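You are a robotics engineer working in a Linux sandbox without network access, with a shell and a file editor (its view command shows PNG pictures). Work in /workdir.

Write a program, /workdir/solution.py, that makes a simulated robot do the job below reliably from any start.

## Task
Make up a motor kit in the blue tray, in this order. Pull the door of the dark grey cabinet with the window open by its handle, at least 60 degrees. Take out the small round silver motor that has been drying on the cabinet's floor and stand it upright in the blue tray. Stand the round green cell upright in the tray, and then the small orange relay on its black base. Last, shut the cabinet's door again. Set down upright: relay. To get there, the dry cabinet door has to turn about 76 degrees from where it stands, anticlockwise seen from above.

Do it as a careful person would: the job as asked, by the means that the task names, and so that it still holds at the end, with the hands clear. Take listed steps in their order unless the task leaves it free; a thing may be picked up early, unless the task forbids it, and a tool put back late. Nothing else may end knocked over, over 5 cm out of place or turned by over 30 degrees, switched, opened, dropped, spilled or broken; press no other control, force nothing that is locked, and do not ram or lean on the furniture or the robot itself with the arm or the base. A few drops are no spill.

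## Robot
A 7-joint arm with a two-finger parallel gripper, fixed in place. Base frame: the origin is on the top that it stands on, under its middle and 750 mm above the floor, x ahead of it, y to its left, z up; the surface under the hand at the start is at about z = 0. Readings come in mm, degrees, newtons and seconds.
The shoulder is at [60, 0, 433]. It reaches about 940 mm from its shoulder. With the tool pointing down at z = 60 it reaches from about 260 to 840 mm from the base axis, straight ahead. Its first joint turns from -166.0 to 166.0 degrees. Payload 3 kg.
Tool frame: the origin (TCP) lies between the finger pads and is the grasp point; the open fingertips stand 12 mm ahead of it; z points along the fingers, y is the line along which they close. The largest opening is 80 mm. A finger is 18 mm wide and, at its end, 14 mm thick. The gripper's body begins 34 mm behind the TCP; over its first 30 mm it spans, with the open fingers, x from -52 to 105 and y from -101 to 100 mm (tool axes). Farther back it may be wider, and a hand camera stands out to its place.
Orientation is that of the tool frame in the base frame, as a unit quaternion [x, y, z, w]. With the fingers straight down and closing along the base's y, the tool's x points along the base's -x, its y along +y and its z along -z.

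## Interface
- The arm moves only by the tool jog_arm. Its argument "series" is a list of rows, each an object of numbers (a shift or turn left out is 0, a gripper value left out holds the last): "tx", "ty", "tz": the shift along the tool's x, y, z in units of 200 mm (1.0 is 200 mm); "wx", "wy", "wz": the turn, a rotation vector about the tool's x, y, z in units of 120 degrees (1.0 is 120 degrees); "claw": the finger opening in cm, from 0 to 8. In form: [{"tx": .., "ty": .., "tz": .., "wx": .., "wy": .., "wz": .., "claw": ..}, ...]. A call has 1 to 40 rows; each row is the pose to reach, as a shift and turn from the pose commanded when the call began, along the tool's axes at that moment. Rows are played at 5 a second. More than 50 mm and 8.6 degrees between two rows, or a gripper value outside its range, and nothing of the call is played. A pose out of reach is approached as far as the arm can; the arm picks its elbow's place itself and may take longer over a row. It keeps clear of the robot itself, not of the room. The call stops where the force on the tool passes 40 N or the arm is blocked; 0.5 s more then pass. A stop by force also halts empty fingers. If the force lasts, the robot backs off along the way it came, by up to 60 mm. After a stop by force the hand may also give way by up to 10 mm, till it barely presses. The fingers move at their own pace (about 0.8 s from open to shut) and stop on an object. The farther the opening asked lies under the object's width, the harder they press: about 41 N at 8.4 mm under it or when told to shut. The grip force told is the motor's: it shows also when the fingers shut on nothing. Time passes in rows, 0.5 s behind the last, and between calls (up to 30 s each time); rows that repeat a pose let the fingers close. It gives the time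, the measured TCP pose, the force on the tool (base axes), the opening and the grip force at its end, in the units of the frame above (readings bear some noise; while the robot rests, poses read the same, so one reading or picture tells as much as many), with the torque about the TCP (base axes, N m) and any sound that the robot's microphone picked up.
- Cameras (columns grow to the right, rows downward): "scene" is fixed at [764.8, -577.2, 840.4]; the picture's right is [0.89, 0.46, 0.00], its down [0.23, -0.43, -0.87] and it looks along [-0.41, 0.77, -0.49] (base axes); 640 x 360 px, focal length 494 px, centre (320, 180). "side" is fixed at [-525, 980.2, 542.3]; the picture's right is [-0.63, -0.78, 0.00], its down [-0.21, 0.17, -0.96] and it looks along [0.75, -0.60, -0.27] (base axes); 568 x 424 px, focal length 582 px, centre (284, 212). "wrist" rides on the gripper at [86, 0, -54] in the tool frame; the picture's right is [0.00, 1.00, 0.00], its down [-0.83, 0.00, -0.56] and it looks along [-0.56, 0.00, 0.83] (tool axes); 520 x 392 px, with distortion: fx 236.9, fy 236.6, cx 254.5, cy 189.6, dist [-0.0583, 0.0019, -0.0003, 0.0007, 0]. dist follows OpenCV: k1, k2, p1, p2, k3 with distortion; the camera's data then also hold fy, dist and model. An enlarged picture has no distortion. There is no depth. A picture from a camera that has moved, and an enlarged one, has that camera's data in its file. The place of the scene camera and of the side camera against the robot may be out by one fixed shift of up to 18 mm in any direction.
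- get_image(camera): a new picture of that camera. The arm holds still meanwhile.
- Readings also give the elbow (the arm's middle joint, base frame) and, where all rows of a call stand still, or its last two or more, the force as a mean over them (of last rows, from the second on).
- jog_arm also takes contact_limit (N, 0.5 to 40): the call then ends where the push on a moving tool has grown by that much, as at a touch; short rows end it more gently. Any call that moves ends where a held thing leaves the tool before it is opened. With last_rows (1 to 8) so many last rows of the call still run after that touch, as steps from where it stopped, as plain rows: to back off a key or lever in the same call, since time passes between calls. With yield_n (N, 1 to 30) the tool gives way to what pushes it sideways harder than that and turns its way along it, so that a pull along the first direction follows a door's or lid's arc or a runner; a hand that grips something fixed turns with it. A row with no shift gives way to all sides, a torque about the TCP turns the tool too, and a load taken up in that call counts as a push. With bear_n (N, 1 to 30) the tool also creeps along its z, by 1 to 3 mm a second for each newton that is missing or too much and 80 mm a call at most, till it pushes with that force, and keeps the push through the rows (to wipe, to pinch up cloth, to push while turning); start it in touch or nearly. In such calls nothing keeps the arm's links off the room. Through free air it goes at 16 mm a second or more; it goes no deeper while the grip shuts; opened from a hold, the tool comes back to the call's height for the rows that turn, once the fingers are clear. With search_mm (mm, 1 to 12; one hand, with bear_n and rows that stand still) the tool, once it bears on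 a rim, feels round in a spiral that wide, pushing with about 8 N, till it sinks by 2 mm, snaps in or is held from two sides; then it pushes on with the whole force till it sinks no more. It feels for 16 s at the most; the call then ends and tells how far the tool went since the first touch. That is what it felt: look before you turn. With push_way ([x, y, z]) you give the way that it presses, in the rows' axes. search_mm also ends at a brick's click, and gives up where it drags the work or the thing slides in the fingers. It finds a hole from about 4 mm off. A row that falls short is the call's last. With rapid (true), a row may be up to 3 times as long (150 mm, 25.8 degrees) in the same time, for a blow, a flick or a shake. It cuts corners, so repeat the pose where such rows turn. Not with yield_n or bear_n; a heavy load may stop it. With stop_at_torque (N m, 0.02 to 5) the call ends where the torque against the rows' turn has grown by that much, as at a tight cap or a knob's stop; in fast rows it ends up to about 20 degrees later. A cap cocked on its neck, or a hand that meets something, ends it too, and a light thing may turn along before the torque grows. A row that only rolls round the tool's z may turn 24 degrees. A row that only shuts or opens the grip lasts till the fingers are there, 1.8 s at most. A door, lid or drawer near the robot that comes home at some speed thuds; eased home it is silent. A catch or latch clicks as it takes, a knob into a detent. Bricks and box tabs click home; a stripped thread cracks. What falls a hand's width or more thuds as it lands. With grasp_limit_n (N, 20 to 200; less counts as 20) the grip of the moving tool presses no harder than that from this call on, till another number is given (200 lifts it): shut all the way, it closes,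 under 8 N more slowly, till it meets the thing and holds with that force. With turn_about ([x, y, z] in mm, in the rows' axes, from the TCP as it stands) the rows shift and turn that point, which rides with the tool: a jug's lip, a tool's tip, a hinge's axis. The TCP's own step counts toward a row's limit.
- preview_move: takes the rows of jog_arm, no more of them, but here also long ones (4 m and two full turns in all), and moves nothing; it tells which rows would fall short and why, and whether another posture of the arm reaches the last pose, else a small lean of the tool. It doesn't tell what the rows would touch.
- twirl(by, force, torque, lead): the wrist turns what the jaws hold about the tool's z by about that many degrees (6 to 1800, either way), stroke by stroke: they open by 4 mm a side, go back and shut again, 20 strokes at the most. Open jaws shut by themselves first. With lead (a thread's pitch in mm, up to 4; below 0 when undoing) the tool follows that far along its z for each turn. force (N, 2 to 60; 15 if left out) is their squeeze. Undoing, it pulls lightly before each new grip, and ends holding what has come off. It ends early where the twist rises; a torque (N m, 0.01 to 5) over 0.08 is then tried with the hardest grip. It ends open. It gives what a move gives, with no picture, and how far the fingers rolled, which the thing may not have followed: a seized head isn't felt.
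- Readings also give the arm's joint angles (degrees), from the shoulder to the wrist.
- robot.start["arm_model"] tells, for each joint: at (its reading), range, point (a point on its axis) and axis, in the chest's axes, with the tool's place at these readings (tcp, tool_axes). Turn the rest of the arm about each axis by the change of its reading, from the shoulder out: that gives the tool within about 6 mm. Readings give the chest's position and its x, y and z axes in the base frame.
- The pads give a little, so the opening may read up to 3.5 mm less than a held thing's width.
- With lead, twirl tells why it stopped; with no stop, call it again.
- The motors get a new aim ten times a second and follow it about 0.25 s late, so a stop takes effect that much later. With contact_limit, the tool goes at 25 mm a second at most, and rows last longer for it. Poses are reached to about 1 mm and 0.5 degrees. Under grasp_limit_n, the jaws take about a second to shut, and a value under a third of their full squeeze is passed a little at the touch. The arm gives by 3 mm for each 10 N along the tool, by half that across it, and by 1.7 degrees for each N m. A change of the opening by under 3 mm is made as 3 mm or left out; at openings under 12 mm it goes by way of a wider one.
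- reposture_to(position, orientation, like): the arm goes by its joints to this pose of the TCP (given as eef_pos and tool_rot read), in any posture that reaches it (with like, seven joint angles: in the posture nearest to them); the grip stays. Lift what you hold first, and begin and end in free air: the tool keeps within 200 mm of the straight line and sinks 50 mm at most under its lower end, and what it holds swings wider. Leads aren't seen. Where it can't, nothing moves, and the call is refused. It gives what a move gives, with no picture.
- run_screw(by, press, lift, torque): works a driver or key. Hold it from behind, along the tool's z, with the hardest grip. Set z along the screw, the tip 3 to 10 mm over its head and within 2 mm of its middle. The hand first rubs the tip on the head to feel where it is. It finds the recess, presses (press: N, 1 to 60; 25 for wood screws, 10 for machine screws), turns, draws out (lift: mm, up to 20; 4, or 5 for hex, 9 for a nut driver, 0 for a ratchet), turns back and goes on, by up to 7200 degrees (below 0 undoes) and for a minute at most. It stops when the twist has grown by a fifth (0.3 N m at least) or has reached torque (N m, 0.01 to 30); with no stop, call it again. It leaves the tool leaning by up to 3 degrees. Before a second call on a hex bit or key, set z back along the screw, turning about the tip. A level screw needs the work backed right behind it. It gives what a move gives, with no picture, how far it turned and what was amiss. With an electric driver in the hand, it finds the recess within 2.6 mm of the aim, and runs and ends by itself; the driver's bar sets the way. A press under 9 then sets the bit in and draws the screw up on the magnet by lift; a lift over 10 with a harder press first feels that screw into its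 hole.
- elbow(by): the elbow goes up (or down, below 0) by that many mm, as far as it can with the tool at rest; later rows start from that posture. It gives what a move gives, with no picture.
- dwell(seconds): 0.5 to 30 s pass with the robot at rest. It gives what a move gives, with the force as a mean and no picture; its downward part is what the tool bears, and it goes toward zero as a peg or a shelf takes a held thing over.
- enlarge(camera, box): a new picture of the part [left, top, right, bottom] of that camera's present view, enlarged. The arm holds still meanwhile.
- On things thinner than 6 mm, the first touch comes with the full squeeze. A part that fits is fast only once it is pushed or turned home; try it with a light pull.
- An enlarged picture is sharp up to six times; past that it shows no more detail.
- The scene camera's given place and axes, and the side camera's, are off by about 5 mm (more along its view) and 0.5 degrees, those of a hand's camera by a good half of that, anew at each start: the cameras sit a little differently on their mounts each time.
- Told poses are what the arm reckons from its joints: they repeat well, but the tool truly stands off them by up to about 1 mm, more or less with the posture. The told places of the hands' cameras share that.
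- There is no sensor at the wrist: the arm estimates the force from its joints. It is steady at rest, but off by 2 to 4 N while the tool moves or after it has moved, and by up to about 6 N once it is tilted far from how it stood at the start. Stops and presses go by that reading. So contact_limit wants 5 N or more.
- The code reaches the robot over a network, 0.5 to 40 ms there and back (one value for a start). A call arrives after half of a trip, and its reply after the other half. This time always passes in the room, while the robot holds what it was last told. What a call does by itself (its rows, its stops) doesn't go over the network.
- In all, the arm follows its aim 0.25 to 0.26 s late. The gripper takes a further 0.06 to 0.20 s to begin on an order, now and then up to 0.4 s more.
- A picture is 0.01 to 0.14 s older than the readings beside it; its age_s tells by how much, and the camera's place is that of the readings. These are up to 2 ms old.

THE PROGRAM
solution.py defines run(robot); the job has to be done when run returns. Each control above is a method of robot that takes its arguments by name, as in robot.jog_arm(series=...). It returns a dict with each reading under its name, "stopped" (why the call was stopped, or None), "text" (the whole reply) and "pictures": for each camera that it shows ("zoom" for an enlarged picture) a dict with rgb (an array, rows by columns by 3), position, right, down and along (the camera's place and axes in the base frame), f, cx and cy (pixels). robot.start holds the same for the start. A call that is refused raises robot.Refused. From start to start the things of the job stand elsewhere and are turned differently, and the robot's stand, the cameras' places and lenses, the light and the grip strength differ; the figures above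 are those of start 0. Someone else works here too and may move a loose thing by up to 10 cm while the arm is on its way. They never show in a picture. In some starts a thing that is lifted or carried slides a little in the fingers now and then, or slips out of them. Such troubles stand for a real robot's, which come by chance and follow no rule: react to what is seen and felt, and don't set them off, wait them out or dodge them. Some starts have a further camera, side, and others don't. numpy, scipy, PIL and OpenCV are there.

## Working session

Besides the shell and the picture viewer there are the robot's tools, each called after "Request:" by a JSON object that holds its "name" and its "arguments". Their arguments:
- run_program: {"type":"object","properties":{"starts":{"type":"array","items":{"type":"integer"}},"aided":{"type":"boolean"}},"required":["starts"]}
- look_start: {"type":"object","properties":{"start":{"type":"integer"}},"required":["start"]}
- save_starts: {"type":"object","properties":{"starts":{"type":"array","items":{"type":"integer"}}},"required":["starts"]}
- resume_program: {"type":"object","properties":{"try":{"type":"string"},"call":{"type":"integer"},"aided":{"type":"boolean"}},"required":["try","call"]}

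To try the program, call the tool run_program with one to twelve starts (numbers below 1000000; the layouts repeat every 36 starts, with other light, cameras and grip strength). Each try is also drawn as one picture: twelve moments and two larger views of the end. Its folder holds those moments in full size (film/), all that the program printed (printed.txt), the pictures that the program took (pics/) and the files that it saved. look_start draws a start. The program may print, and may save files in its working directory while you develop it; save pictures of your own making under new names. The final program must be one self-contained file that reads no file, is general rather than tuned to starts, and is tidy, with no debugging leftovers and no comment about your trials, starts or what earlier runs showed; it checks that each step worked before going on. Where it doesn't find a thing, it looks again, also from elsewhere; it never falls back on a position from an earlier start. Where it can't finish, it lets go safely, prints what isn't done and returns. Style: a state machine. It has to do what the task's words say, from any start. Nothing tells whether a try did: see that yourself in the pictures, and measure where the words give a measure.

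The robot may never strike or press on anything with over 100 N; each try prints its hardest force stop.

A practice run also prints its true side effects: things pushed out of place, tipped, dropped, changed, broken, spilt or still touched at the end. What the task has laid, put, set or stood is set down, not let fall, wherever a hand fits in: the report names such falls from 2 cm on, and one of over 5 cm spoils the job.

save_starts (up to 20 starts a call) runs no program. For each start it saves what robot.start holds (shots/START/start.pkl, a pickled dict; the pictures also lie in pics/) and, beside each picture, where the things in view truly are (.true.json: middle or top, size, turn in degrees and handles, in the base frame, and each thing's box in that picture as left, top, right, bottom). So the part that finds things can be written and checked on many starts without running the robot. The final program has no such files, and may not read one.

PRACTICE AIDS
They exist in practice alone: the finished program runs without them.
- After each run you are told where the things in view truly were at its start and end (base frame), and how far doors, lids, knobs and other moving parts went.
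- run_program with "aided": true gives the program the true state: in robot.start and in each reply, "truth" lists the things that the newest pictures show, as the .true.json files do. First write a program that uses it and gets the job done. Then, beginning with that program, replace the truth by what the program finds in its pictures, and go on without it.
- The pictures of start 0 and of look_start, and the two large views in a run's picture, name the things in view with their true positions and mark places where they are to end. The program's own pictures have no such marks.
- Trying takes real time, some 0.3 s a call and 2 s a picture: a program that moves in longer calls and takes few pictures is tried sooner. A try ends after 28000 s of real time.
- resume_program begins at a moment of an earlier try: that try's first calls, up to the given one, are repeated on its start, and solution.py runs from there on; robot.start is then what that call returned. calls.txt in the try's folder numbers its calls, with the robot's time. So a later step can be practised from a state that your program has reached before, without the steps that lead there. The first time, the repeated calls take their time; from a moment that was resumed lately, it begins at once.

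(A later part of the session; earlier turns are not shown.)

```bash
cd /workdir && cat src/30_plan.py src/35_moves.py
```

```text
# --------------------------------------------------------------------------
# Planning
# --------------------------------------------------------------------------

# Clearance of links, hand, fingers and load in mm: the least accepted, enough, and in travel.
LEAST_GAP = np.array([7.0, 4.0, 1.5, 3.0])
AMPLE_GAP = np.array([50.0, 22.0, 9.0, 15.0])
TRAVEL_GAP = np.array([25.0, 15.0, 12.0, 10.0])
LINKS, HAND = slice(0, 1), slice(1, 4)


@dataclass
class Setting:
    """What the arm has to clear, with the jaws' opening and a load's spheres in the tool frame."""
    boxes: list
    opening: float
    load: np.ndarray = None


@dataclass
class Option:
    """Tool poses to be followed, what they are for and, once planned, the postures at their ends."""
    poses: list
    cost: float = 0.0
    choice: object = None
    posture: np.ndarray = None
    last_posture: np.ndarray = None


def between(a, b, count):
    """`count` poses on the straight way from pose a, left out, to pose b."""
    turn = Rotation.from_matrix(a[1].T @ b[1]).as_rotvec()
    shares = np.arange(1, count + 1) / count
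    turns = a[1] @ Rotation.from_rotvec(shares[:, None] * turn).as_matrix()
    return [(a[0] + (b[0] - a[0]) * share, axes) for share, axes in zip(shares, turns)]


def slide(places, axes):
    """Poses with fixed axes through the places, three to each leg."""
    legs = [np.linspace(a, b, 4)[1:] for a, b in zip(places, places[1:])]
    return [(place, axes) for place in np.vstack([places[0], *legs])]


def crowding(gaps, of=HAND):
    """Cost of clearances: 10 for each that is just acceptable."""
    return 10 * (np.clip((AMPLE_GAP[of] - gaps) / (AMPLE_GAP[of] - LEAST_GAP[of]), 0, None) ** 2).sum(axis=-1)


def hand_costs(gaps):
    return np.where((gaps >= LEAST_GAP[HAND]).all(axis=-1), crowding(gaps), np.inf)


def hand_gaps(place, axes, setting):
    """Clearances of hand, fingers and load at tool poses."""
    gaps = np.full((*place.shape[:-1], 3), 1e3)
    for column, balls in enumerate((np.array(HAND_SPHERES, float), finger_spheres(setting.opening), setting.load)):
        if balls is not None:
            centres = place[..., None, :] + balls[:, :3] @ axes.swapaxes(-1, -2)
            gaps[..., column] = (distance_to(setting.boxes + OWN_COLUMN, centres) - balls[:, 3]).min(axis=-1)
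    return gaps


def stacked(options):
    """The places and the axes of all the Options' poses, as two arrays."""
    return (np.array([[pose[k] for pose in option.poses] for option in options]) for k in (0, 1))


def shortlist(options, settings):
    """The Options that leave room for the hand, cheapest first, with that room counted into their cost."""
    if not options:
        return []
    places, axes = stacked(options)
    gaps, fits = np.full((len(options), 3), 1e3), np.ones(len(options), bool)
    for _, steps in groupby(range(len(settings)), lambda k: id(settings[k])):
        steps = list(steps)
        gaps[fits] = np.minimum(gaps[fits], hand_gaps(places[fits][:, steps], axes[fits][:, steps], settings[steps[0]]).min(axis=1))
        fits = hand_costs(gaps) < np.inf
        if not fits.any():
            break
    kept = [replace(option, cost=option.cost + cost) for option, cost in zip(options, hand_costs(gaps)) if cost < np.inf]
    return sorted(kept, key=lambda option: option.cost)


def distinct(ranked, count):
    """The first of the ranked Options whose postures differ from each other."""
    kept = []
    for option in ranked:
        if len(kept) < count and all(np.abs(option.posture - other.posture).max() > 25 for other in kept):
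            kept.append(option)
    return kept


class Planner:
    """Picks postures and ways that keep the arm, the hand and its load clear."""

    WEIGHTS = np.array([1.0, 1.0, 0.8, 0.8, 0.5, 0.5, 0.3])

    def __init__(self, kinematics):
        self.arm = kinematics
        self.random = np.random.default_rng(0)

    def link_gaps(self, centres, radii, setting):
        wrist = slice(-len(LINK_SPHERES[6]) - 2, None)
        return np.minimum((distance_to(setting.boxes, centres) - radii).min(axis=1),
                          (distance_to(OWN_COLUMN, centres[:, wrist]) - radii[wrist]).min(axis=1))

    def gaps(self, q, setting):
        centres, radii, place, axes = self.arm.spheres(q)
        return np.column_stack([self.link_gaps(centres, radii, setting), hand_gaps(place, axes, setting)])

    def rank(self, options, settings, current, onward=False):
        """The Options that can be followed, with postures, best first. Each step has its Setting.
        They begin in any posture, or `onward` from the current one."""
        options, ranked, size = shortlist(options, settings), [], 300 if onward else 36
        for first in range(0, len(options), size):
            batch = options[first:first + size]
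            if ranked and ranked[0].cost < batch[0].cost + 3:
                break
            ranked += self._followable(batch, settings, current, onward)
            ranked.sort(key=lambda option: option.cost)
        return ranked

    def _followable(self, options, settings, current, onward):
        """Tries scattered postures for the Options, then more round the most promising ones."""
        places, axes = stacked(options)
        owner = np.arange(len(options) if onward else 500) % len(options)
        start = np.tile(current, (len(owner), 1)) if onward else self._guesses(places[owner, 0], axes[owner, 0])
        found = []
        for spread in (0,) if onward else (25, 10, 0):
            if not onward:
                start, miss = self.arm.track(start, places[owner, 0], axes[owner, 0], rounds=8, damping=1e-3, limited=True)
                start, owner = start[miss < 0.5], owner[miss < 0.5]
                if not len(start):
                    break
            costs, excess, end = self._route_costs(start, places[owner], axes[owner], settings)
            costs += [options[n].cost for n in owner] + 0.025 * np.linalg.norm((start - current) * self.WEIGHTS, axis=1)
            found += [replace(options[owner[n]], cost=costs[n], posture=start[n], last_posture=end[n])
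                      for n in np.flatnonzero(excess <= 0)]
            kept = np.argsort(costs + 2 * excess.clip(0))[:24].repeat(4)
            start, owner = start[kept] + self.random.normal(0, spread, (len(kept), 7)), owner[kept]
        return found

    def _guesses(self, place, axes):
        """Rough postures for the poses, with the elbow swung about the line from shoulder to wrist."""
        count = len(place)
        reach = place - WRIST_LENGTH * axes[:, :, 2] - self.arm.shoulder
        length = np.linalg.norm(reach, axis=1)
        bend = np.arccos(np.clip(length / ARM_LENGTH, 0, 1))
        raised = np.column_stack([np.arctan2(reach[:, 1], reach[:, 0]), np.arccos(reach[:, 2] / length) - bend - 0.25])
        swivel = reach / length[:, None] * self.random.normal(0, 1.0, (count, 1))
        upper, elbow = Rotation.from_rotvec(swivel) * Rotation.from_euler("ZY", raised), 2 * bend + 0.45
        lower = (upper * Rotation.from_rotvec(elbow[:, None] * [0, 1, 0])).inv() * Rotation.from_matrix(axes)
        shoulder, wrist = (turn.as_euler("ZYZ", degrees=True) for turn in (upper, lower))
        for joints, mirrored in ((shoulder, (np.abs(shoulder[:, 2]) > 90) ^ (self.random.random(count) < 0.15)),
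                                 (wrist, (wrist[:, 1] < 50) & (self.random.random(count) < 0.5))):
            joints[mirrored] = joints[mirrored] * [1, -1, 1] + [180, 0, 180]
        middle = (self.arm.low + self.arm.high) / 2
        return middle + wrap(np.column_stack([shoulder, np.degrees(elbow), wrist]) - middle)

    def _route_costs(self, q, places, axes, settings):
        """Follows the poses as the arm would. Gives the cost of the links' clearance, joint stops and
        joint speed, how far these overstep what is allowed, and the last posture."""
        gap, margin = np.full(len(q), 1e3), np.full(len(q), 1e3)
        jump, miss, lean = np.zeros(len(q)), np.zeros(len(q)), np.zeros(len(q))
        strides = np.maximum(1, np.linalg.norm(np.diff(places, axis=1, prepend=places[:, :1]), axis=2) / 25)
        for k, setting in enumerate(settings):
            moved, error = self.arm.track(q, places[:, k], axes[:, k])
            jump, miss, q = np.maximum(jump, np.abs(moved - q).max(axis=1) / strides[:, k]), np.maximum(miss, error), moved
            gap = np.minimum(gap, self.link_gaps(*self.arm.spheres(q)[:2], setting))
            margin = np.minimum(margin, self.arm.margin(q))
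            lean = np.maximum(lean, np.abs(np.sin(np.radians(q[:, 1])) * np.sin(np.radians(q[:, 2]))))
        cost = (crowding(gap[:, None], LINKS) + 8 * np.clip(1 - margin / 20, 0, None) ** 2
                + 0.05 * np.clip(jump - 6, 0, None) ** 2 + 5 * lean ** 2)
        return cost, np.max([LEAST_GAP[0] - gap, -margin, miss - 1, jump - 22], axis=0), q

    def way(self, start, goal, setting):
        """Postures that lead from start to goal through free air, or None."""
        ends = list(zip((start, goal), self.gaps(np.array([start, goal]), setting)))

        def clear(a, b):
            return self._leg_is_clear(a, b, setting, ends)

        if clear(start, goal):
            return [goal]
        for spread, count in ((150, 150), (450, 600)):
            corners = self._search(np.vstack([start, goal, self._waypoints(setting, ends, spread, count)]), clear)
            if corners is not None:
                way = [start]
                while len(corners):
                    far = next(k for k in reversed(range(len(corners))) if k == 0 or clear(way[-1], corners[k]))
                    way.append(corners[far])
                    corners = corners[far + 1:]
                return way[1:]
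        return None

    def _search(self, nodes, clear, neighbours=14):
        """The shortest clear chain of nodes from the first to the second. Legs are checked when they come up."""
        lengths = cdist(nodes * self.WEIGHTS, nodes * self.WEIGHTS)
        near = lengths.argsort(axis=1).argsort(axis=1) <= neighbours
        near[:2] = True
        lengths = np.where(near | near.T, lengths ** 1.3, 0)
        graph, checked = csr_matrix(lengths), set()
        for _ in range(500):
            towards = dijkstra(graph, indices=1, return_predecessors=True)[1]
            if towards[0] < 0:
                break
            chain = [0]
            while chain[-1] != 1:
                chain.append(towards[chain[-1]])
            for a, b in zip(chain, chain[1:]):
                if (a, b) not in checked and not clear(nodes[a], nodes[b]):
                    graph[a, b] = graph[b, a] = np.inf
                    break
                checked.add((a, b))
            else:
                return nodes[chain[1:]]
        return None

    def _is_free(self, q, setting, ends):
        """Which postures keep the clearance for travel; near the way's ends their own is enough."""
        need = TRAVEL_GAP
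        for end, gaps in ends:
            need = np.minimum(need, gaps - 2 + 0.3 * np.linalg.norm((q - end) * self.WEIGHTS, axis=1, keepdims=True))
        return (self.gaps(q, setting) >= need).all(axis=1)

    def _leg_is_clear(self, a, b, setting, ends):
        length = np.linalg.norm((b - a) * self.WEIGHTS)
        return all(self._is_free(np.linspace(a, b, 3 + int(length / spacing)), setting, ends).all() for spacing in (9.0, 1.5))

    def _waypoints(self, setting, ends, spread, count):
        """Free postures beside the direct way, with the tool shifted by up to about `spread` mm."""
        (start, _), (goal, _) = ends
        share = np.clip(self.random.uniform(-0.4, 1.4, (5 * count, 1)), 0, 1)
        scale = self.random.uniform(0.05, 1, (len(share), 1))
        q = start + share * (goal - start)
        place, axes, _ = self.arm.forward(q)
        place += spread * scale * self.random.normal([0, 0, 0.6], 0.5, place.shape)
        q, _ = self.arm.track(q, place, axes, rounds=6, damping=1e-2, limited=True)
        q += spread / 20 * scale * self.random.normal(size=q.shape)
        return q[self._is_free(q, setting, ends) & (self.arm.margin(q) > 4)][:count]


# --------------------------------------------------------------------------
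# The moves of the job, each as Options with their Settings
# --------------------------------------------------------------------------

CAMERA_PLACE = np.array([86.0, 0.0, -54.0])
CAMERA_PITCH = 34.0
# The rows of the wrist picture that the fingers leave free, and how far their middle lies off the camera's axis.
FREE_ROWS, FREE_ROWS_OFFSET = 250, 12.0
HANDLE_OPENING = 32.0
PICK_PLAYS, RELEASE_PLAY = (24.0, 16.0), 14.0
LOWEST_TCP = 17.0
HOVER = 42.0
LEANS = (0, -10, 10, -20, 20, -30, 30, -40, 38, -50, 45, -60, 60, -67, -75, 75, -90, 90, -105, 105)
SLOTS = [np.array([x, y, TRAY_FLOOR]) for x in (-46, -23, 0, 23, 46) for y in (-30, 0, 30)]
# Spots on the bare strip of bench in front of the cabinet, in its frame.
BENCH_SPOTS = [np.array([x, y, 0.0]) for x in range(-440, -90, 70) for y in (160, 225, 290)]


@dataclass
class Hold:
    """How a part sits in the hand: the axis that the jaws close along, its width there, and the
    hand's height over its foot and tilt when it is upright."""
    part: Part
    side: int
    width: float
    height: float
    lean: float

    @property
    def cost(self):
        return abs(self.lean) / 6 + (self.height - self.part.grips[0][2]) / 2 + 8 * (self.side == 0)

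    @property
    def turn(self):
        return 90 * (self.side == 0)

    def in_hand(self, points):
        return (points - self.height * UP) @ hand(self.turn, self.lean)

    def pose_for(self, spot, yaw, tip=0.0):
        """The tool's pose when the part rests on the spot, tipped by so many degrees to spare the hand its lean."""
        axes = hand(yaw, self.lean - np.copysign(tip, self.lean))
        return spot + max(LOWEST_TCP, -(self.in_hand(self.part.corners) @ axes[2]).min()) * UP, axes

    def spheres(self, sag=0.0):
        heights = np.linspace(12 - sag, self.part.size[2] - 10, 4)
        return np.column_stack([self.in_hand(heights[:, None] * UP), np.full(4, self.part.size[0] / 2 + 1)])


def holds(part):
    """The ways to hold a part, the plainest first."""
    return sorted((Hold(part, *grip, lean) for grip in part.grips for lean in LEANS), key=lambda hold: hold.cost)


def views(room, target, yaws, pitches, distances, setting):
    """Poses that show the target in the wrist picture; earlier values are preferred."""
    hiders = STAND + [box for shape, frame in room.things() if shape not in KIT for box in shape.boxes(frame)]
    options = []
    for (i, yaw), (j, pitch), (k, distance) in product(enumerate(yaws), enumerate(pitches), enumerate(distances)):
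        eye = target - distance * hand(yaw, pitch)[:, 2]
        axes = hand(yaw, pitch + FREE_ROWS_OFFSET - CAMERA_PITCH)
        hidden = distance_to(hiders, np.linspace(eye, target, 60)[:-12]).min() < 5
        options.append(Option([(eye - axes @ CAMERA_PLACE, axes)], 0.5 * i + 2 * j + 2 * k + 30 * hidden))
    return options, [setting]


def retreats(pose, setting):
    """A hand's width away from where the tool is: back, up, or in between."""
    place, axes = pose
    back, level = -axes[:, 2], -axes[:, 2] * [1, 1, 0]
    ways = [length * unit(way) for length in (60, 30) for way in (back, back + UP, UP, level + 0.2 * UP)]
    return [Option([(place + way / 2, axes), (place + way, axes)], n) for n, way in enumerate(ways)], [setting] * 2


def handle_pose(door, tilt, rise, lead):
    return door.to_base(HANDLE + rise * UP), hand(door.yaw + lead, tilt)


def swings(room, goal):
    """Onto the door's handle, round the hinge to the goal angle, and off again."""
    angles = np.linspace(room.door_angle, goal, 21)
    options = []
    for (tilt, rise), lead in product(((35, 40), (45, 20), (45, 0), (52, -20), (55, 10)), (0, 8, 15, 20, 25)):
        arc = [handle_pose(room.cabinet.turned(angle), tilt, rise, lead) for angle in angles]
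        onto, off = ([(place - back * axes[:, 2], axes) for back in (22, 45)] for place, axes in (arc[0], arc[-1]))
        options.append(Option(onto[::-1] + arc + off, choice=(tilt, rise, lead)))
    steps = np.r_[angles[0], angles[0], angles, goal, goal]
    return options, [Setting(replace(room, door_angle=angle).boxes() + BENCH_TOP, HANDLE_OPENING) for angle in steps]


def picks(room, hold, play):
    """Onto a part with the jaws `play` mm wider than it, up a little and away with it."""
    part, frame = hold.part, room.parts[hold.part]
    place = frame.to_base(hold.height * UP)
    place[2] = max(place[2], room.floor_under(place)[2] + LOWEST_TCP)
    lifted = place + 8 * UP
    options = []
    for turn in range(0, 360, 10):
        axes = frame.axes @ hand(turn, hold.lean)
        askew = 0 if part.is_round else abs(wrap(turn - hold.turn, 180))
        if askew > 30 or abs(axes[2, 1]) > 0.1 or axes[2, 2] > -0.3:
            continue
        before, away = place - 70 * axes[:, 2], lifted + 19 * UP - 20 * axes[:, 2]
        if room.in_cabinet(place):
            away = lifted - (room.cabinet.to_local(place)[0] + 30) * room.cabinet.axes[:, 0]
            if hold.lean < -35:
                before = place - 55 * unit(axes[:, 2] * [1, 1, 0.3])
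        cost = hold.cost + askew / 4 + (PICK_PLAYS[0] - play)
        options.append(Option(slide([before, place, lifted, away], axes), cost, (hold, play)))
    boxes = room.boxes(without=part) + BENCH_TOP
    return options, [Setting(boxes, hold.width + play)] * 4 + [Setting(boxes, hold.width)] * 6


def placings(room, hold, spots, costs, tip=0.0):
    """Down onto one of the spots, and back with the jaws opened."""
    options = []
    for (spot, cost), yaw in product(zip(spots, costs), range(0, 360, 15)):
        place, axes = hold.pose_for(spot, room.tray.yaw + yaw, tip)
        down, back = slide([place + HOVER * UP, place], axes), slide([place, place + 30 * UP - 40 * axes[:, 2]], axes)
        options.append(Option(down + back, cost, spot))
    boxes = room.boxes(without=hold.part)
    loaded, empty = Setting(boxes, hold.width, hold.spheres()), Setting(boxes + BENCH_TOP, hold.width + RELEASE_PLAY)
    return options, [loaded] * 4 + [empty] * 4


def into_tray(room, hold):
    """Placings in the tray, weighed by how little room they leave for the relay's low grip."""
    spots = room.tray.to_base(SLOTS)
    costs = np.zeros(len(spots))
    if hold.part is not RELAY and not room.stands_in_tray(RELAY):
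        low = holds(RELAY)[0]
        poses = [low.pose_for(spot, room.tray.yaw + yaw) for spot in spots for yaw in range(0, 360, 15)]
        place, axes = (np.array(column) for column in zip(*poses))
        setting = Setting(room.boxes(without=hold.part), low.width + RELEASE_PLAY, low.spheres())
        gaps = hand_gaps(place, axes, setting)
        for n, spot in enumerate(spots):
            taken = hand_gaps(place, axes, replace(setting, boxes=hold.part.boxes(Frame(spot))))
            costs[n] = -4 * np.log(1e-4 + np.exp(-hand_costs(np.minimum(gaps, taken)) / 3).sum())
    return placings(room, hold, spots, costs - costs.min())


def onto_bench(room, hold, tip):
    """Placings on the bench, the further from other things the better."""
    spots = [spot for spot in room.cabinet.to_base(BENCH_SPOTS) if not room.in_tray(spot)]
    clearance = distance_to(room.boxes(without=hold.part), spots + 25 * UP)
    return placings(room, hold, spots, np.clip(130 - clearance, 0, None) / 10, tip)


def stood_on_bench(room, hold):
    """A squat part may be set on the edge of its foot, from where it settles upright."""
    return onto_bench(room, hold, 0 if hold.part.is_round or abs(hold.lean) < 35 else 20)


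def laid_on_bench(room, hold):
    return onto_bench(room, hold, 90)


def carries(room, hold, start, destination):
    """From the start pose to the likeliest of the destination's placings, low over the bench where there is room."""
    options, settings = destination(room, hold)
    for option in options:
        option.cost += np.degrees(Rotation.from_matrix(start[1].T @ option.poses[0][1]).magnitude()) / 30
    ways = []
    for placing in shortlist(options, settings)[:60]:
        hover = placing.poses[0]
        across = spin(heading(hover[0] - start[0]))[:, 1]
        turning = [axes for _, axes in between(start, hover, 18)]
        for rise, aside in product((0, 30, 70), (0, 70, -70, 160, -160)):
            first, last = (np.r_[place[:2], hover[0][2] + rise] for place, _ in (start, hover))
            bend = (first + last) / 2 + aside * across
            level = [*np.linspace(first, bend, 10)[1:], *np.linspace(bend, last, 10)[1:]]
            poses = [(first, start[1]), *zip(level, turning), *placing.poses]
            ways.append(Option(poses, placing.cost + rise / 5 + abs(aside) / 70, placing.choice))
    aloft = Setting(room.boxes(without=hold.part) + BENCH_FLATS, hold.width, hold.spheres(sag=5))
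    return ways, [aloft] * 19 + settings
```

```bash
cd /workdir && cat src/40_robot.py src/50_vision.py
```

```text
# --------------------------------------------------------------------------
# Driving the robot
# --------------------------------------------------------------------------

class Setback(Exception):
    """A step did not work out."""


class Arm:
    """The robot's controls, in poses of the base frame."""

    def __init__(self, robot):
        self.robot = robot
        self.kinematics = Kinematics(robot.start)
        self.planner = Planner(self.kinematics)
        self.held_width = None
        self._note(robot.start)

    def _note(self, reply):
        self.place = np.array(reply["eef_pos"], float)
        self.axes = Rotation.from_quat(reply["tool_rot"]).as_matrix()
        self.joints = np.array(reply["joint angles"], float)
        self.force = np.array(reply["contact_force"], float)
        self.opening = reply["opening"]
        self.stopped = reply.get("stopped")
        self.clicked = "click" in reply.get("text", "")
        if self.held_width and self.opening < self.held_width - 7:
            self.held_width = None
            raise Setback("what the jaws held has slipped")

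    @property
    def pose(self):
        return self.place, self.axes

    def follow(self, poses, origin=None, **options):
        """Plays poses as rows, counted from `origin` or else the measured pose. False if stopped."""
        place, axes = origin or self.pose
        rows = []
        for goal_place, goal_axes in poses:
            shift = axes.T @ (goal_place - place) / 200
            turn = Rotation.from_matrix(axes.T @ goal_axes).as_rotvec(degrees=True) / 120
            rows.append(dict(zip(("tx", "ty", "tz", "wx", "wy", "wz"), map(float, (*shift, *turn)))))
        self._note(self.robot.jog_arm(series=rows, **options))
        return not self.stopped

    def trace(self, poses, step=12.0, **options):
        """Straight from pose to pose, at most `step` mm to a row. False if stopped."""
        rows = [self.pose]
        for place, axes in poses:
            turn = np.degrees(Rotation.from_matrix(rows[-1][1].T @ axes).magnitude())
            rows += between(rows[-1], (place, axes), 1 + int(max(np.linalg.norm(place - rows[-1][0]) / step, turn / 5)))
        rows = rows[1:] + rows[-1:]
        return all(self.follow(rows[k:k + 40], **options) for k in range(0, len(rows), 40))

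    def move(self, *poses, **options):
        """Like trace, for moves that should touch nothing."""
        if not self.trace(poses, **options):
            raise Setback(f"the hand was stopped ({self.stopped})")

    def feel_down(self, place):
        """Slowly down to the place, or till something bears the hand's load. True at a touch."""
        touches = []
        while len(touches) < 5 and not self.trace([(place, self.axes)], step=1.5, contact_limit=6):
            if touches and abs(touches[-1] - self.place[2]) < 2:
                break
            touches.append(self.place[2])
            self.trace([(self.place + 3 * UP, self.axes)], step=2)
        return bool(self.stopped)

    def open(self, opening):
        self.held_width = None
        self._note(self.robot.jog_arm(series=[{"claw": float(opening) / 10}] * 2))

    def grip(self, width):
        """Shuts the jaws on a thing of that width, and watches from then on that it stays."""
        self._note(self.robot.jog_arm(series=[{"claw": 0.0}] * 2))
        if not -5 < self.opening - width < 9:
            raise Setback(f"the jaws shut to {self.opening:.0f} mm, not to {width:.0f} mm")
        self.held_width = width

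    def rank(self, options, settings, onward=False):
        return self.planner.rank(options, settings, self.joints, onward)

    def begin(self, ranked, setting):
        """Travels to the beginning of the first of the ranked Options that has a free way, and returns it."""
        for option in distinct(ranked, 4):
            way = self.planner.way(self.joints, option.posture, setting)
            if way:
                for corner in way:
                    self._travel(corner)
                return option
        raise Setback("there is no free way for the arm" if ranked else "the arm has no room there")

    def _travel(self, goal):
        """To a posture, in hops short enough to stay on the planned way, and gently with a load."""
        hop = 15 if self.held_width else 45
        count = 1 + int(np.linalg.norm((goal - self.joints) * Planner.WEIGHTS) / hop)
        for q in np.linspace(self.joints, goal, count + 1)[1:]:
            (place,), (axes,), _ = self.kinematics.forward(q)
            try:
                self._note(self.robot.reposture_to(position=place.tolist(), like=q.tolist(),
                                                   orientation=Rotation.from_matrix(axes).as_quat().tolist()))
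            except self.robot.Refused:
                self.move(*((p[0], a[0]) for p, a, _ in map(self.kinematics.forward, np.linspace(self.joints, q, 5)[1:])))
            if self.stopped or np.abs(self.joints - q).max() > 25:
                raise Setback(f"the arm did not get along its way ({self.stopped or 'it took another posture'})")


# --------------------------------------------------------------------------
# Seeing: a shape is drawn as the camera would see it, and matched by edges and colour
# --------------------------------------------------------------------------

EDGE_SHARE = 0.6
GRAIN = 0.012


def ramp(values, start, end):
    return np.clip((values - start) / (end - start), 0, 1)


def colour_map(rgb, colour):
    """How well each pixel fits the colour, from 0 to 1."""
    red, green, blue = np.log(rgb + 6).transpose(2, 0, 1)
    if colour == "green":
        return ramp(np.minimum(green - red, green - blue + 0.05), 0.05, 0.25)
    if colour == "blue":
        return ramp(blue - green, 0.25, 0.42) * ramp(blue - red, 0.3, 0.5)
    if colour == "orange":
        return ramp(red - blue, 0.55, 0.95) * ramp(red - green, 0.0, 0.15)
    if colour == "pale":
        return ramp(rgb.min(axis=2), 45, 85)
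    if colour == "dark":
        return ramp(rgb[..., 0], 135, 75) * ramp(np.abs(blue - red), 0.6, 0.4)
    return ramp(rgb.max(axis=2), 85, 45)


def edge_map(image):
    """Edges of any contrast, as their strength times the cosine and sine of twice their direction."""
    shape = (*image.shape[:2], -1)
    image = cv2.GaussianBlur(image, (0, 0), 0.9)
    gx, gy = (cv2.Sobel(image, cv2.CV_32F, *order, scale=1 / 8).reshape(shape) for order in ((1, 0), (0, 1)))
    xx, yy, xy = ((a * b).mean(axis=2) for a, b in ((gx, gx), (gy, gy), (gx, gy)))
    scale = 0.5 * (xx + yy) + 1.2 * cv2.GaussianBlur(xx + yy, (0, 0), 2.0) + GRAIN ** 2
    return np.dstack([(xx - yy) / scale, 2 * xy / scale])


def cast(shape, frame, eye, rays):
    """Where rays first meet a shape, in ray lengths, and on which face: 3 times the solid's number plus an axis."""
    start = frame.to_local(eye).astype(np.float32)
    rays = np.ascontiguousarray((rays @ frame.axes.astype(np.float32)).transpose(2, 0, 1))
    depth, face = np.full(rays.shape[1:], np.inf, np.float32), np.full(rays.shape[1:], -1)
    with np.errstate(divide="ignore", invalid="ignore"):
        for n, solid in enumerate(shape.solids):
            low, high = np.float32(solid.low) - start, np.float32(solid.high) - start
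            a, b = low[:, None, None] / rays, high[:, None, None] / rays
            enter, leave = np.minimum(a, b), np.maximum(a, b)
            if solid.is_round:
                (x, y, _), radius = (low + high) / 2, (high[0] - low[0]) / 2
                flat, towards = rays[0] ** 2 + rays[1] ** 2, rays[0] * x + rays[1] * y
                root = np.sqrt(towards ** 2 - flat * (x * x + y * y - radius ** 2))
                enter[:2], leave[:2] = (towards - root) / flat, (towards + root) / flat
            first = enter.max(axis=0)
            hit = (first > 0) & (first < np.minimum(leave.min(axis=0), depth))
            depth[hit], face[hit] = first[hit], 3 * n + enter[:, hit].argmax(axis=0)
    return depth, face


class Picture:
    """A camera's picture. `rows` limits the part in use; `correction` shifts the camera along its own axes."""

    def __init__(self, data, rows=None, correction=(0, 0, 0)):
        self.rgb = np.asarray(data["rgb"], np.float32)[:rows]
        self.axes = np.array([data["right"], data["down"], data["along"]], float).T
        self.eye = np.array(data["position"], float) + self.axes @ correction
        self.focal = np.array([data["f"], data.get("fy") or data["f"]])
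        self.centre = np.array([data["cx"], data["cy"]]) - 0.5
        self.k1, self.k2 = (0, 0) if data.get("dist") is None else data["dist"][:2]

    def pixels(self, points):
        """Where points show, and whether they are within the picture."""
        local = (points - self.eye) @ self.axes
        flat = np.clip(local[..., :2] / np.maximum(local[..., 2:], 1e-3), -1.5, 1.5)
        square = (flat ** 2).sum(axis=-1, keepdims=True)
        pixels = self.centre + self.focal * flat * (1 + self.k1 * square + self.k2 * square ** 2)
        inside = (pixels >= 0) & (pixels <= np.array(self.rgb.shape[1::-1]) - 1)
        return pixels.astype(np.float32), inside.all(axis=-1) & (local[..., 2] > 0)


class Patch:
    """A picture round a point, redrawn as if looked at squarely, with `scale` mm to a pixel."""

    def __init__(self, picture, centre, half, scale, colours, hiders):
        self.eye, self.half, self.scale, self.colours = picture.eye, half, scale, colours
        self.distance = np.linalg.norm(centre - self.eye)
        along = (centre - self.eye) / self.distance
        right = np.cross(picture.axes[:, 1], along)
        right /= np.linalg.norm(right)
        self.axes = np.column_stack([right, np.cross(along, right), along])
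        x, y = np.meshgrid(*[np.arange(-half, half + 1) * scale] * 2)
        self.rays = np.float32(np.dstack([x, y, np.full_like(x, self.distance, float)]) @ self.axes.T)
        pixels, self.shown = picture.pixels(self.eye + self.rays)
        shrink = scale * picture.focal[0] / self.distance
        rgb = cv2.GaussianBlur(picture.rgb, (0, 0), 0.4 * shrink) if shrink > 1.3 else picture.rgb
        self.rgb = cv2.remap(rgb, pixels, None, cv2.INTER_CUBIC, borderMode=cv2.BORDER_REPLICATE).clip(0, 255)
        for shape, frame in hiders:
            self.shown &= cast(shape, frame, self.eye, self.rays)[0] > 1 - 30 / self.distance
        tints = [colour_map(self.rgb, colour) - 0.5 for colour in colours]
        self.features = np.float32(np.dstack([edge_map(np.log(self.rgb + 15)), *tints]) * self.shown[..., None])

    def template(self, shape, frame, half):
        """Weights for the features, whose sum is near 1 where the shape is and near 0 elsewhere."""
        inner = slice(self.half - half, self.half + half + 1)
        face = cast(shape, frame, self.eye, self.rays[inner, inner])[1]
        edges = edge_map(np.float32(face))
        tints = []
        for colour in self.colours:
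            own = np.array([solid.colour == colour for solid in shape.solids] + [False])[face // 3]
            beside = ~own & (cv2.dilate(np.uint8(own), cv2.getStructuringElement(cv2.MORPH_ELLIPSE, (11, 11))) > 0)
            tints.append((own - beside * own.sum() / (beside.sum() + 1)) / (np.sqrt(own.sum()) + 1))
        weight = (1 - EDGE_SHARE) / (sum(tint.clip(0).sum() for tint in tints) + 1e-6)
        return np.float32(np.dstack([EDGE_SHARE * edges / ((edges ** 2).sum() + 1e-6), *(weight * t for t in tints)]))

    def scores(self, shape, frame, half, points):
        """How well the shape fits when it is moved from the patch's centre to each of the points."""
        response = cv2.matchTemplate(self.features, self.template(shape, frame, half), cv2.TM_CCORR)
        local = (points - self.eye) @ self.axes
        pixels = local[:, :2] / local[:, 2:] * self.distance / self.scale + self.half - half
        return cv2.remap(response, np.float32(pixels[None]), None, cv2.INTER_CUBIC, borderMode=cv2.BORDER_REPLICATE)[0]


@dataclass
class Sighting:
    score: float
    frame: Frame


def best(sightings):
    return max(sightings, key=lambda sighting: sighting.score, default=Sighting(0.0, None))


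def match(pictures, shape, frames, reach, scale, hiders=(), plane=np.eye(3)[:2]):
    """The best fit of each of the frames when it may shift by up to `reach` along the plane."""
    centre, radius = np.mean([frame.to_base(shape.middle) for frame in frames], axis=0), np.linalg.norm(shape.size) / 2
    steps = np.arange(-reach, reach + 1e-6, scale / 2 if reach < 12 * scale else scale)
    shifts = np.array(list(product(steps, steps))) @ plane
    colours = sorted({solid.colour for solid in shape.solids} - {None})
    scores = np.zeros((len(frames), len(shifts)))
    for picture in pictures:
        half = int(radius / scale / np.sqrt(max(1 - (radius / np.linalg.norm(centre - picture.eye)) ** 2, 0.4))) + 4
        patch = Patch(picture, centre, half + 3 + int(1.4 * reach / scale), scale, colours, hiders)
        if patch.shown.any():
            scores += [patch.scores(shape, frame, half, centre + shifts) for frame in frames]
    return [Sighting(row.max() / len(pictures), frame.shifted(shifts[row.argmax()])) for frame, row in zip(frames, scores)]


def refine(pictures, shape, frame, steps, hiders=()):
    """Homes in on a shape; each step gives the reach, the scale and the turns to try."""
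    for reach, scale, turns in steps:
        sighting = best(match(pictures, shape, [frame.turned(turn, shape.middle) for turn in turns], reach, scale, hiders))
        frame = sighting.frame
    return sighting


def leading(sightings, shape, count):
    """The best sightings that differ from each other, best first."""
    kept, outlines = [], []
    for sighting in sorted(sightings, key=lambda sighting: -sighting.score):
        corners = sighting.frame.to_base(shape.corners)
        if len(kept) < count and all(np.abs(corners - other).max() > shape.size.max() / 2 for other in outlines):
            kept.append(sighting)
            outlines.append(corners)
    return kept


def tiles(room, pictures, around, radius, step):
    """Spots on the bench and the cabinet's floor that show in the pictures, within the radius."""
    xs, ys = 10 + step * (np.arange(-int(1000 / step), int(280 / step)) + 0.5), np.arange(-200, 400, step)
    spots = [room.floor_under(room.cabinet.to_base((x, y, 0))) for x, y in product(xs, ys)]
    return [spot for spot in spots if np.linalg.norm((spot - around)[:2]) < radius + 0.7 * step
            and (room.door_angle > 30 or not room.in_cabinet(spot)) and any(p.pixels(spot)[1] for p in pictures)]


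def camera_correction(picture, opening):
    """How far the wrist camera sits from its told place, along its axes, as the fingers in its picture show."""
    pad, back = opening / 2 + np.array([0, 9.4]), opening / 2 + np.array([9.4, 13.2])
    fingers = Shape(*(Solid((-8.8, min(side * y), -4.5), (8.8, max(side * y), 13), colour)
                      for side in (-1, 1) for y, colour in ((pad, "dark"), (back, None))))
    axes = picture.axes @ spin(-90) @ hand(0, CAMERA_PITCH).T @ hand(0, 0)
    tcp = picture.eye - axes @ CAMERA_PLACE
    along = (tcp - picture.eye) / np.linalg.norm(CAMERA_PLACE)
    frames = [Frame(tcp + depth * along, 0, axes) for depth in np.arange(-12, 12.1, 0.75)]
    seen = best(match([picture], fingers, frames, 9, 0.5, plane=np.array([axes[:, 1], np.cross(along, axes[:, 1])])))
    return (tcp - seen.frame.origin) @ picture.axes if seen.score > 0.25 else np.zeros(3)


def locate_cabinet(pictures):
    """Searches all round the robot for a cabinet whose door is turned its way."""
    found = []
    for x, y in product(range(-1120, 1121, 160), repeat=2):
        if 500 < np.hypot(x, y) < 1150:
            frames = [CABINET.resting(np.array([x, y, 0]), heading((x, y)) + turn) for turn in range(-60, 61, 12)]
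            found += match(pictures, CABINET, frames, 96, 12)
    steps = ((60, 10, range(-12, 13, 6)), (20, 6, range(-4, 5, 2)))
    return best(refine(pictures, CABINET, seen.frame, steps) for seen in leading(found, CABINET, 6))


def measure_cabinet(picture, guess):
    steps = ((44, 4, range(-12, 13, 3)), (8, 2, range(-2, 3)), (3, 1.2, np.arange(-0.6, 0.7, 0.3)))
    return refine([picture], CABINET_PANEL, guess, steps)


def measure_door(picture, room, angles):
    """The angle, out of those given, at which the door fits the picture best, and the score."""
    seen = best(match([picture], DOOR, [room.cabinet.turned(angle)], 1.5, 1.5)[0] for angle in angles)
    return seen.frame.yaw - room.cabinet.yaw, seen.score


def find_tray(pictures, room, around, radius):
    hiders = [(CABINET_WALLS, room.cabinet), (DOOR, room.door), (STAND_PLATE, BASE)]
    found = []
    for spot in tiles(room, pictures, around, radius, 80):
        if not room.in_cabinet(spot):
            frames = [Frame(spot * [1, 1, 0], yaw) for yaw in range(0, 180, 15)]
            found += match(pictures, TRAY, frames, 52, 4, hiders)
    steps = ((24, 3, (-10, -5, 0, 5, 10)), (6, 1.5, (-3, -1.5, 0, 1.5, 3)), (2, 1, (-0.7, 0, 0.7)))
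    return best(refine(pictures, TRAY, seen.frame, steps, hiders) for seen in leading(found, TRAY, 3))


def fit_part(pictures, room, part, frame, reach=10):
    """Homes in on a part that is about where the frame says."""
    turns = (0,) if part.is_round and frame.upright else np.arange(-2, 3)
    frame = part.resting(room.floor_under(frame.to_base(part.middle)), frame.yaw, frame.rest)
    steps = ((reach, 1, 8 * np.array(turns)), (3, 0.7, 2.5 * np.array(turns)))
    return refine(pictures, part, frame, steps, room.things(without=part) + [(STAND_PLATE, BASE)])


def find_part(pictures, room, part, around, radius, may_lie):
    """The fits of a part within the radius, best first: upright or, if it may, lying."""
    poses = [(yaw, np.eye(3)) for yaw in range(0, 360, 360 if part.is_round else 24)]
    if may_lie:
        poses += product(range(0, 360, 24), part.lying_rests)
    hiders = room.things(without=part) + [(STAND_PLATE, BASE)]
    found = []
    for spot in tiles(room, pictures, around, radius, 56):
        for upright in (True, False)[:1 + may_lie]:
            frames = [part.resting(spot, yaw, rest) for yaw, rest in poses if (rest[2, 2] > 0.9) == upright]
            found += match(pictures, part, frames, 36, 1.5, hiders)
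    return leading([fit_part(pictures, room, part, seen.frame) for seen in leading(found, part, 12)], part, 12)
```

```bash
cd /workdir && cat src/60_job.py
```

```text
# --------------------------------------------------------------------------
# The job
# --------------------------------------------------------------------------

class State(Enum):
    CHOOSE = auto()
    FIND_CABINET = auto()
    SURVEY = auto()
    FIND_DOOR = auto()
    OPEN_DOOR = auto()
    LOCATE = auto()
    PICK = auto()
    CARRY = auto()
    SET_DOWN = auto()
    CHECK_KIT = auto()
    SHUT_DOOR = auto()
    RECOVER = auto()
    GIVE_UP = auto()
    END = auto()


# Scores of a fit that is worth a closer look, that is accepted, and that needs no second look.
HINT, FOUND, CERTAIN = 0.28, 0.36, 0.44
DOOR_ANGLES = (76, 84, 68, 88, 64)
OPEN_ANGLE, SHUT_ANGLE = 62.0, 2.0
# Bench places to look at, in the cabinet's frame, and from how far.
VANTAGES = (((-270, 150, 0), 450), ((-140, 240, 0), 300), ((-400, 240, 0), 300), ((-380, 10, 0), 300),
            ((-140, 40, 0), 300), ((-600, 100, 0), 350))
MOST_SETBACKS = 8


class Job:
    """Each state has a method of its name that does one step and returns the next state."""

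    def __init__(self, robot):
        self.robot = robot
        self.arm = Arm(robot)
        self.room = Room()
        self.correction = None
        self.door_is_known = self.door_was_opened = False
        self.door_goal = None
        self.part = None
        self.hold = self.destination = self.placing = None
        self.whereabouts = {}
        self.touched, self.set_in_tray, self.done, self.abandoned = set(), set(), set(), set()
        self.setbacks = Counter()

    def run(self):
        state = State.CHOOSE
        while state is not State.END:
            try:
                state = getattr(self, state.name.lower())()
            except (Setback, self.robot.Refused) as setback:
                print(f"{state.name.lower().replace('_', ' ')}: {setback}")
                state = self.after_setback(state)
        self.report()

    def after_setback(self, state):
        self.setbacks[self.part] += 1
        if state is State.GIVE_UP:
            return State.END
        if self.setbacks[self.part] > MOST_SETBACKS + 2 * (self.part is not None):
            return State.GIVE_UP
        if state is State.RECOVER:
            return State.CHOOSE
        return State.RECOVER

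    def report(self):
        undone = [f"the {part.name} does not stand in the tray" for part in KIT if part not in self.done]
        if not self.door_was_opened:
            undone.insert(0, "the door was not opened")
        elif not self.door_is_known or self.room.door_angle > SHUT_ANGLE:
            undone.append("the door is not shut")
        print("Not done: " + "; ".join(undone) + "." if undone else "The kit stands in the tray and the door is shut.")

    # ---- states ----

    def choose(self):
        """Goes on with the first thing that is still to do."""
        room = self.room
        if self.hold:
            return State.CARRY
        self.abandoned |= {part for part in KIT if self.setbacks[part] > MOST_SETBACKS}
        self.part = None
        if not room.cabinet:
            return State.FIND_CABINET
        if not self.door_is_known:
            return State.FIND_DOOR
        if not room.tray:
            return State.SURVEY
        waiting = [part for part in KIT if part not in self.done | self.abandoned]
        if not waiting:
            return State.SHUT_DOOR if room.door_angle > SHUT_ANGLE else State.END
        if room.door_angle < OPEN_ANGLE:
            return State.OPEN_DOOR
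        self.part = waiting[0]
        return State.LOCATE

    def find_cabinet(self):
        """First roughly, from the fixed cameras and from high up, then closely by its front panel."""
        pictures = [Picture(data, FREE_ROWS if camera == "wrist" else None)
                    for camera, data in self.robot.start["pictures"].items()]
        bearing = heading(locate_cabinet(pictures).frame.to_base(CABINET.middle))
        for turn in (0, 45, -45, 90, -90, 135, -135):
            target = spin(np.clip(wrap(bearing + turn), -150, 150)) @ [620, 0, 100]
            overview = self.view(target, heading(target) + np.array([0, 20, -20]), (35, 25, 45), (620, 680))
            pictures.append(overview)
            rough = locate_cabinet(pictures)
            if rough.frame and match([overview], CABINET, [rough.frame], 30, 6)[0].score > HINT:
                break
        else:
            raise Setback("the cabinet is not in sight")
        self.room.cabinet = rough.frame
        try:
            yaws = rough.frame.yaw + np.array([0, 15, -15, 30, -30])
            front = self.view(rough.frame.to_base((0, 185, 80)), yaws, (55, 45, 35), (350, 400, 300))
        finally:
            self.room.cabinet = None
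        seen = measure_cabinet(front, rough.frame)
        if seen.score < HINT:
            raise Setback("the cabinet's panel is not where it seemed to be")
        self.room.cabinet = seen.frame
        return State.CHOOSE

    def find_door(self):
        """Measures the door's angle from above."""
        room, cabinet = self.room, self.room.cabinet
        picture = self.view(cabinet.to_base((-120, 180, 300)), cabinet.yaw + np.array([0, -30, 30, -60, 60]), (30, 20), (330, 380))
        angle, score = measure_door(picture, room, np.arange(0, 93, 0.75))
        room.door_angle = angle if angle > SHUT_ANGLE else 0.0
        if score < HINT:
            raise Setback("the door does not show clearly")
        self.door_is_known = True
        return State.CHOOSE

    def survey(self):
        """Finds the tray, and the parts that stand on the bench."""
        room = self.room
        for picture, target in self.vantages():
            tray = find_tray([picture], room, target, 500)
            if tray.score > CERTAIN and not room.tray:
                room.tray = tray.frame
            for part in {CELL, RELAY} - set(room.parts):
                seen = best(find_part([picture], room, part, target, 400, False))
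                if seen.score > CERTAIN:
                    self.note(part, seen.frame)
            if room.tray and CELL in room.parts and RELAY in room.parts:
                break
        if not room.tray:
            raise Setback("the tray is not in sight")
        return State.CHOOSE

    def open_door(self):
        goal, self.door_goal = self.door_goal or self.best_door_angle(), None
        self.swing_door(goal)
        self.door_was_opened = self.door_is_known = True
        return State.CHOOSE

    def locate(self):
        """Looks for the part where it was last, then all over the bench."""
        room, part = self.room, self.part
        room.parts.pop(part, None)
        for picture, target, radius in self.searches(part):
            for seen in find_part([picture], room, part, target, radius, part in self.touched)[:3]:
                if seen.score > HINT and self.confirm(part, seen, picture):
                    if part in self.set_in_tray and room.stands_in_tray(part):
                        self.done.add(part)
                        return State.CHOOSE
                    return State.PICK
        self.touched.add(part)
        self.setbacks[part] += 2
        raise Setback(f"the {part.name} is not in sight")

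    def pick(self):
        arm, room, part = self.arm, self.room, self.part
        _, self.destination, ranked = self.plan_transfer(room, part)
        if not ranked:
            self.door_goal = self.best_door_angle()
            if abs(self.door_goal - room.door_angle) < 2:
                self.door_goal = None
                raise Setback(f"the {part.name} is out of reach")
            return State.OPEN_DOOR
        hold, play = ranked[0].choice
        arm.open(hold.width + play)
        option = arm.begin(self.by_carry(ranked), self.travel_setting())
        seen = fit_part([self.picture()], room, part, room.parts[part])
        shift = seen.frame.to_base(part.middle) - room.middle_of(part)
        if seen.score < HINT or np.linalg.norm(shift) > 9:
            raise Setback(f"the {part.name} is no longer where it was")
        grasp, lifted, away = ((place + shift, axes) for place, axes in option.poses[3::3])
        self.touched.add(part)
        self.set_in_tray.discard(part)
        arm.move(grasp, contact_limit=12)
        arm.grip(hold.width)
        self.hold = hold
        del room.parts[part]
        arm.move(lifted, away, step=8)
        return State.CARRY

    def carry(self):
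        """Takes the part to just over its place, and sees that the tray is still there."""
        arm, room, hold = self.arm, self.room, self.hold
        ranked = arm.rank(*carries(room, hold, arm.pose, self.destination), onward=True)
        if ranked:
            self.placing = ranked[0]
            arm.move(*self.placing.poses[:-7])
        else:
            self.placing = arm.begin(arm.rank(*self.destination(room, hold)), self.travel_setting())
        if self.destination is into_tray:
            seen = find_tray([self.picture()], room, room.tray.origin, 130)
            if seen.score > FOUND and np.linalg.norm(seen.frame.origin - room.tray.origin) > 15:
                room.move_tray(seen.frame)
                raise Setback("the tray has been moved")
        return State.SET_DOWN

    def set_down(self):
        arm, room, hold = self.arm, self.room, self.hold
        (place, _), away = self.placing.poses[-4], self.placing.poses[-1]
        if arm.feel_down(place - 8 * UP) and arm.place[2] > place[2] + 21:
            arm.move((place + HOVER * UP, arm.axes))
            self.look_at_tray()
            raise Setback(f"something is in the {hold.part.name}'s way down")
        arm.open(hold.width + RELEASE_PLAY)
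        self.hold = None
        self.note(hold.part, Frame(self.placing.choice))
        arm.move(away)
        if self.destination is not into_tray:
            self.setbacks[hold.part] += 1
            return State.CHOOSE
        self.set_in_tray.add(hold.part)
        return State.CHECK_KIT

    def check_kit(self):
        """Sees that each part that was set in the tray stands there."""
        room, picture = self.room, self.look_at_tray()
        self.done.clear()
        for part in self.set_in_tray & set(room.parts):
            seen = best(find_part([picture], room, part, room.middle_of(part), 10, True))
            if seen.score > HINT:
                self.note(part, seen.frame)
                if room.stands_in_tray(part):
                    self.done.add(part)
        return State.CHOOSE

    def shut_door(self):
        self.swing_door(0.0)
        self.find_door()
        if self.room.door_angle:
            raise Setback("the door has not stayed shut")
        return State.CHECK_KIT

    def recover(self):
        """Frees the hand, unless it still has a good hold of a part, and backs away."""
        if not (self.hold and self.arm.held_width):
            self.let_go()
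            self.back_off()
        elif self.setbacks[self.part] % 3 == 0:
            self.destination = stood_on_bench
        return State.CHOOSE

    def give_up(self):
        self.let_go()
        self.back_off()
        return State.END

    # ---- the hand ----

    def let_go(self):
        """Opens the jaws; a part that is still in them is first lowered till it stands."""
        arm, hold, self.hold = self.arm, self.hold, None
        arm.held_width = None
        if hold:
            floor = self.room.floor_under(arm.place)
            self.whereabouts[hold.part] = floor + 15 * UP
            if arm.opening > 3:
                arm.feel_down(floor + LOWEST_TCP * UP)
        if 3 < arm.opening < 31:
            arm.open(arm.opening + RELEASE_PLAY)

    def back_off(self):
        boxes = self.room.boxes(without=self.part) + BENCH_TOP
        ranked = self.arm.rank(*retreats(self.arm.pose, Setting(boxes, self.arm.opening)), onward=True)
        if ranked:
            self.arm.trace(ranked[0].poses, contact_limit=15)

    def travel_setting(self):
        return Setting(self.room.boxes() + BENCH_CLUTTER, self.arm.opening, self.hold and self.hold.spheres(sag=10))

    # ---- looking ----

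    def picture(self):
        data = self.robot.get_image(camera="wrist")["pictures"]["wrist"]
        if self.correction is None:
            self.correction = camera_correction(Picture(data), self.arm.opening)
        return Picture(data, FREE_ROWS, self.correction)

    def view(self, target, yaws, pitches, distances):
        setting = self.travel_setting()
        self.arm.begin(self.arm.rank(*views(self.room, target, yaws, pitches, distances, setting)), setting)
        return self.picture()

    def view_close(self, target, yaw=None, pitches=(25, 10, 40, 55)):
        """A look at a place from near by, best along `yaw`, which else is away from the robot."""
        if self.room.in_cabinet(target):
            return self.view(target, self.room.cabinet.yaw + np.array([0, -15, 15, -30]), (50, 60, 70), (220, 270))
        turns = (0, 30, -30, 60, -60, 90, -90, 120, -120, 150, -150) if yaw is None else (0, 180, 25, -25, 155, -155, 50, -50)
        return self.view(target, (heading(target) if yaw is None else yaw) + np.array(turns), pitches, (220, 270, 330))

    def vantages(self):
        """Pictures of the bench from one place after another, each with the point that it looks at."""
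        cabinet = self.room.cabinet
        yaws = cabinet.yaw + np.array([90, -90, 70, -70, 45, -45, 0])
        for point, distance in VANTAGES:
            target = cabinet.to_base(point)
            setting = self.travel_setting()
            ranked = self.arm.rank(*views(self.room, target, yaws, (5, 20, 35), (distance, distance - 40, distance + 60), setting))
            if ranked:
                self.arm.begin(ranked, setting)
                yield self.picture(), target

    def searches(self, part):
        """Pictures to look for a part in, each with the middle and the radius of the search."""
        shelf = self.room.cabinet.to_base((70, 190, CABINET_FLOOR + 20))
        target = self.whereabouts.get(part, shelf if part is MOTOR else None)
        if target is not None:
            picture = self.view_close(target)
            yield picture, target, 170
            if not self.room.in_cabinet(target):
                yield self.view_close(target, heading(picture.axes[:, 0]), (40, 25, 10)), target, 170
        for picture, target in self.vantages():
            yield picture, target, 350
        if part is MOTOR:
            yield self.view_close(shelf), shelf, 250

    def confirm(self, part, seen, picture):
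        """Notes where the part is, if it shows plainly or a second look from another side bears it out."""
        middle = seen.frame.to_base(part.middle)
        if seen.score < CERTAIN or not seen.frame.upright or np.linalg.norm(middle - picture.eye) > 340:
            second = self.view_close(middle, heading(picture.axes[:, 0]) if seen.frame.upright else seen.frame.yaw, (40, 25, 10))
            seen = best(find_part([picture, second], self.room, part, middle, 10, part in self.touched))
        if seen.score > FOUND:
            self.note(part, seen.frame)
        return seen.score > FOUND

    def note(self, part, frame):
        self.room.parts[part] = frame
        self.whereabouts[part] = self.room.middle_of(part)

    def look_at_tray(self):
        """Finds the tray anew, looking further afield if need be, and returns a picture of it."""
        room = self.room
        picture = self.view_close(room.tray.to_base(15 * UP), pitches=(15, 30, 45))
        seen = find_tray([picture], room, room.tray.origin, 150)
        if seen.score < FOUND:
            picture, seen = next(((picture, seen) for picture, target in self.vantages()
                                  for seen in [find_tray([picture], room, target, 500)] if seen.score > CERTAIN), (picture, None))
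        if seen is None:
            raise Setback("the tray is not in sight")
        room.move_tray(seen.frame)
        return picture

    # ---- planning ----

    def plan_transfer(self, room, part):
        """The cost, the destination and the ranked picks for the hold that suits both picking and placing.
        A part that can't go straight into the tray is first put on the bench, to be taken anew."""
        planner, picked = self.arm.planner, {}
        detours = (stood_on_bench,) if room.parts[part].upright else (stood_on_bench, laid_on_bench)
        for detour, destination in enumerate((into_tray, *detours)):
            lowest, chosen = np.inf, None
            for n, (hold, play) in enumerate(product(holds(part), PICK_PLAYS)):
                if hold.cost + PICK_PLAYS[0] - play + 4 > lowest:
                    continue
                if n not in picked:
                    picked[n] = self.arm.rank(*picks(room, hold, play))
                if picked[n] and picked[n][0].cost + 2 < lowest:
                    placing = planner.rank(*destination(room, hold), picked[n][0].posture)
                    if placing and picked[n][0].cost + placing[0].cost < lowest:
                        lowest, chosen = picked[n][0].cost + placing[0].cost, picked[n]
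            if chosen:
                return lowest + 40 * detour, destination, chosen
        return 150, None, []

    def by_carry(self, ranked):
        """The best few of the ranked picks, reordered by how well the part can be carried on from them."""
        def cost(pick):
            ways = carries(self.room, pick.choice[0], pick.poses[-1], self.destination)
            onward = self.arm.planner.rank(*ways, pick.last_posture, onward=True)
            return pick.cost + (onward[0].cost if onward else 45)

        return sorted(distinct(ranked, 6), key=cost)

    def best_door_angle(self):
        """The open angle that leaves the arm the most room for the parts that are still on the bench."""
        costs = {}
        for angle in DOOR_ANGLES:
            room = replace(self.room, door_angle=angle, parts=dict(self.room.parts))
            each = [0]
            for part in KIT:
                if part in room.parts and part not in self.done:
                    each.append(self.plan_transfer(room, part)[0])
                    del room.parts[part]
            swing = self.arm.rank(*swings(self.room, angle))
            costs[angle] = sum(each) + (swing[0].cost if swing else 1e3) + abs(angle - DOOR_ANGLES[0]) / 3
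            if max(each) < 18 and swing:
                break
        return min(costs, key=costs.get)

    # ---- the door ----

    def swing_door(self, goal):
        """Takes the handle and leads the door round its hinge, giving way to what pushes across the arc.
        A door to be shut is eased home till its catch has clicked and it bears on its frame."""
        arm, room = self.arm, self.room
        arm.open(HANDLE_OPENING)
        option = arm.begin(arm.rank(*swings(room, goal)), self.travel_setting())
        self.door_is_known = False
        arm.move(option.poses[2], contact_limit=12)
        free = arm.force
        arm.grip(HANDLE_WIDTH)
        end = goal or min(2.5, room.door_angle)
        stages = np.array_split(np.linspace(room.door_angle, end, 43)[1:], 7)
        if not goal:
            stages += [[angle, angle] for angle in np.arange(end - 0.3, -2.5, -0.3)]
        aim, give, clicked = option.poses[2], np.zeros(3), False
        for angles in stages:
            inward, force = room.door.axes[:, 0], arm.force - free
            clicked |= arm.clicked
            if not goal and room.door_angle < 1.5 and -force @ inward > (8 if clicked else 28):
                break
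            give += 0.1 * (force - (force @ inward) * inward)
            poses = [handle_pose(room.cabinet.turned(angle).shifted(give), *option.choice) for angle in angles]
            if not arm.follow(poses, origin=aim):
                room.door_angle = wrap(heading(room.cabinet.to_local(arm.place - give)) - heading(HANDLE))
                raise Setback(f"the door is held up ({arm.stopped})")
            aim, room.door_angle = poses[-1], angles[-1]
        room.door_angle = goal
        arm.open(HANDLE_OPENING)
        arm.move((option.poses[-1][0] + give, option.poses[-1][1]))


def run(robot):
    Job(robot).run()
```

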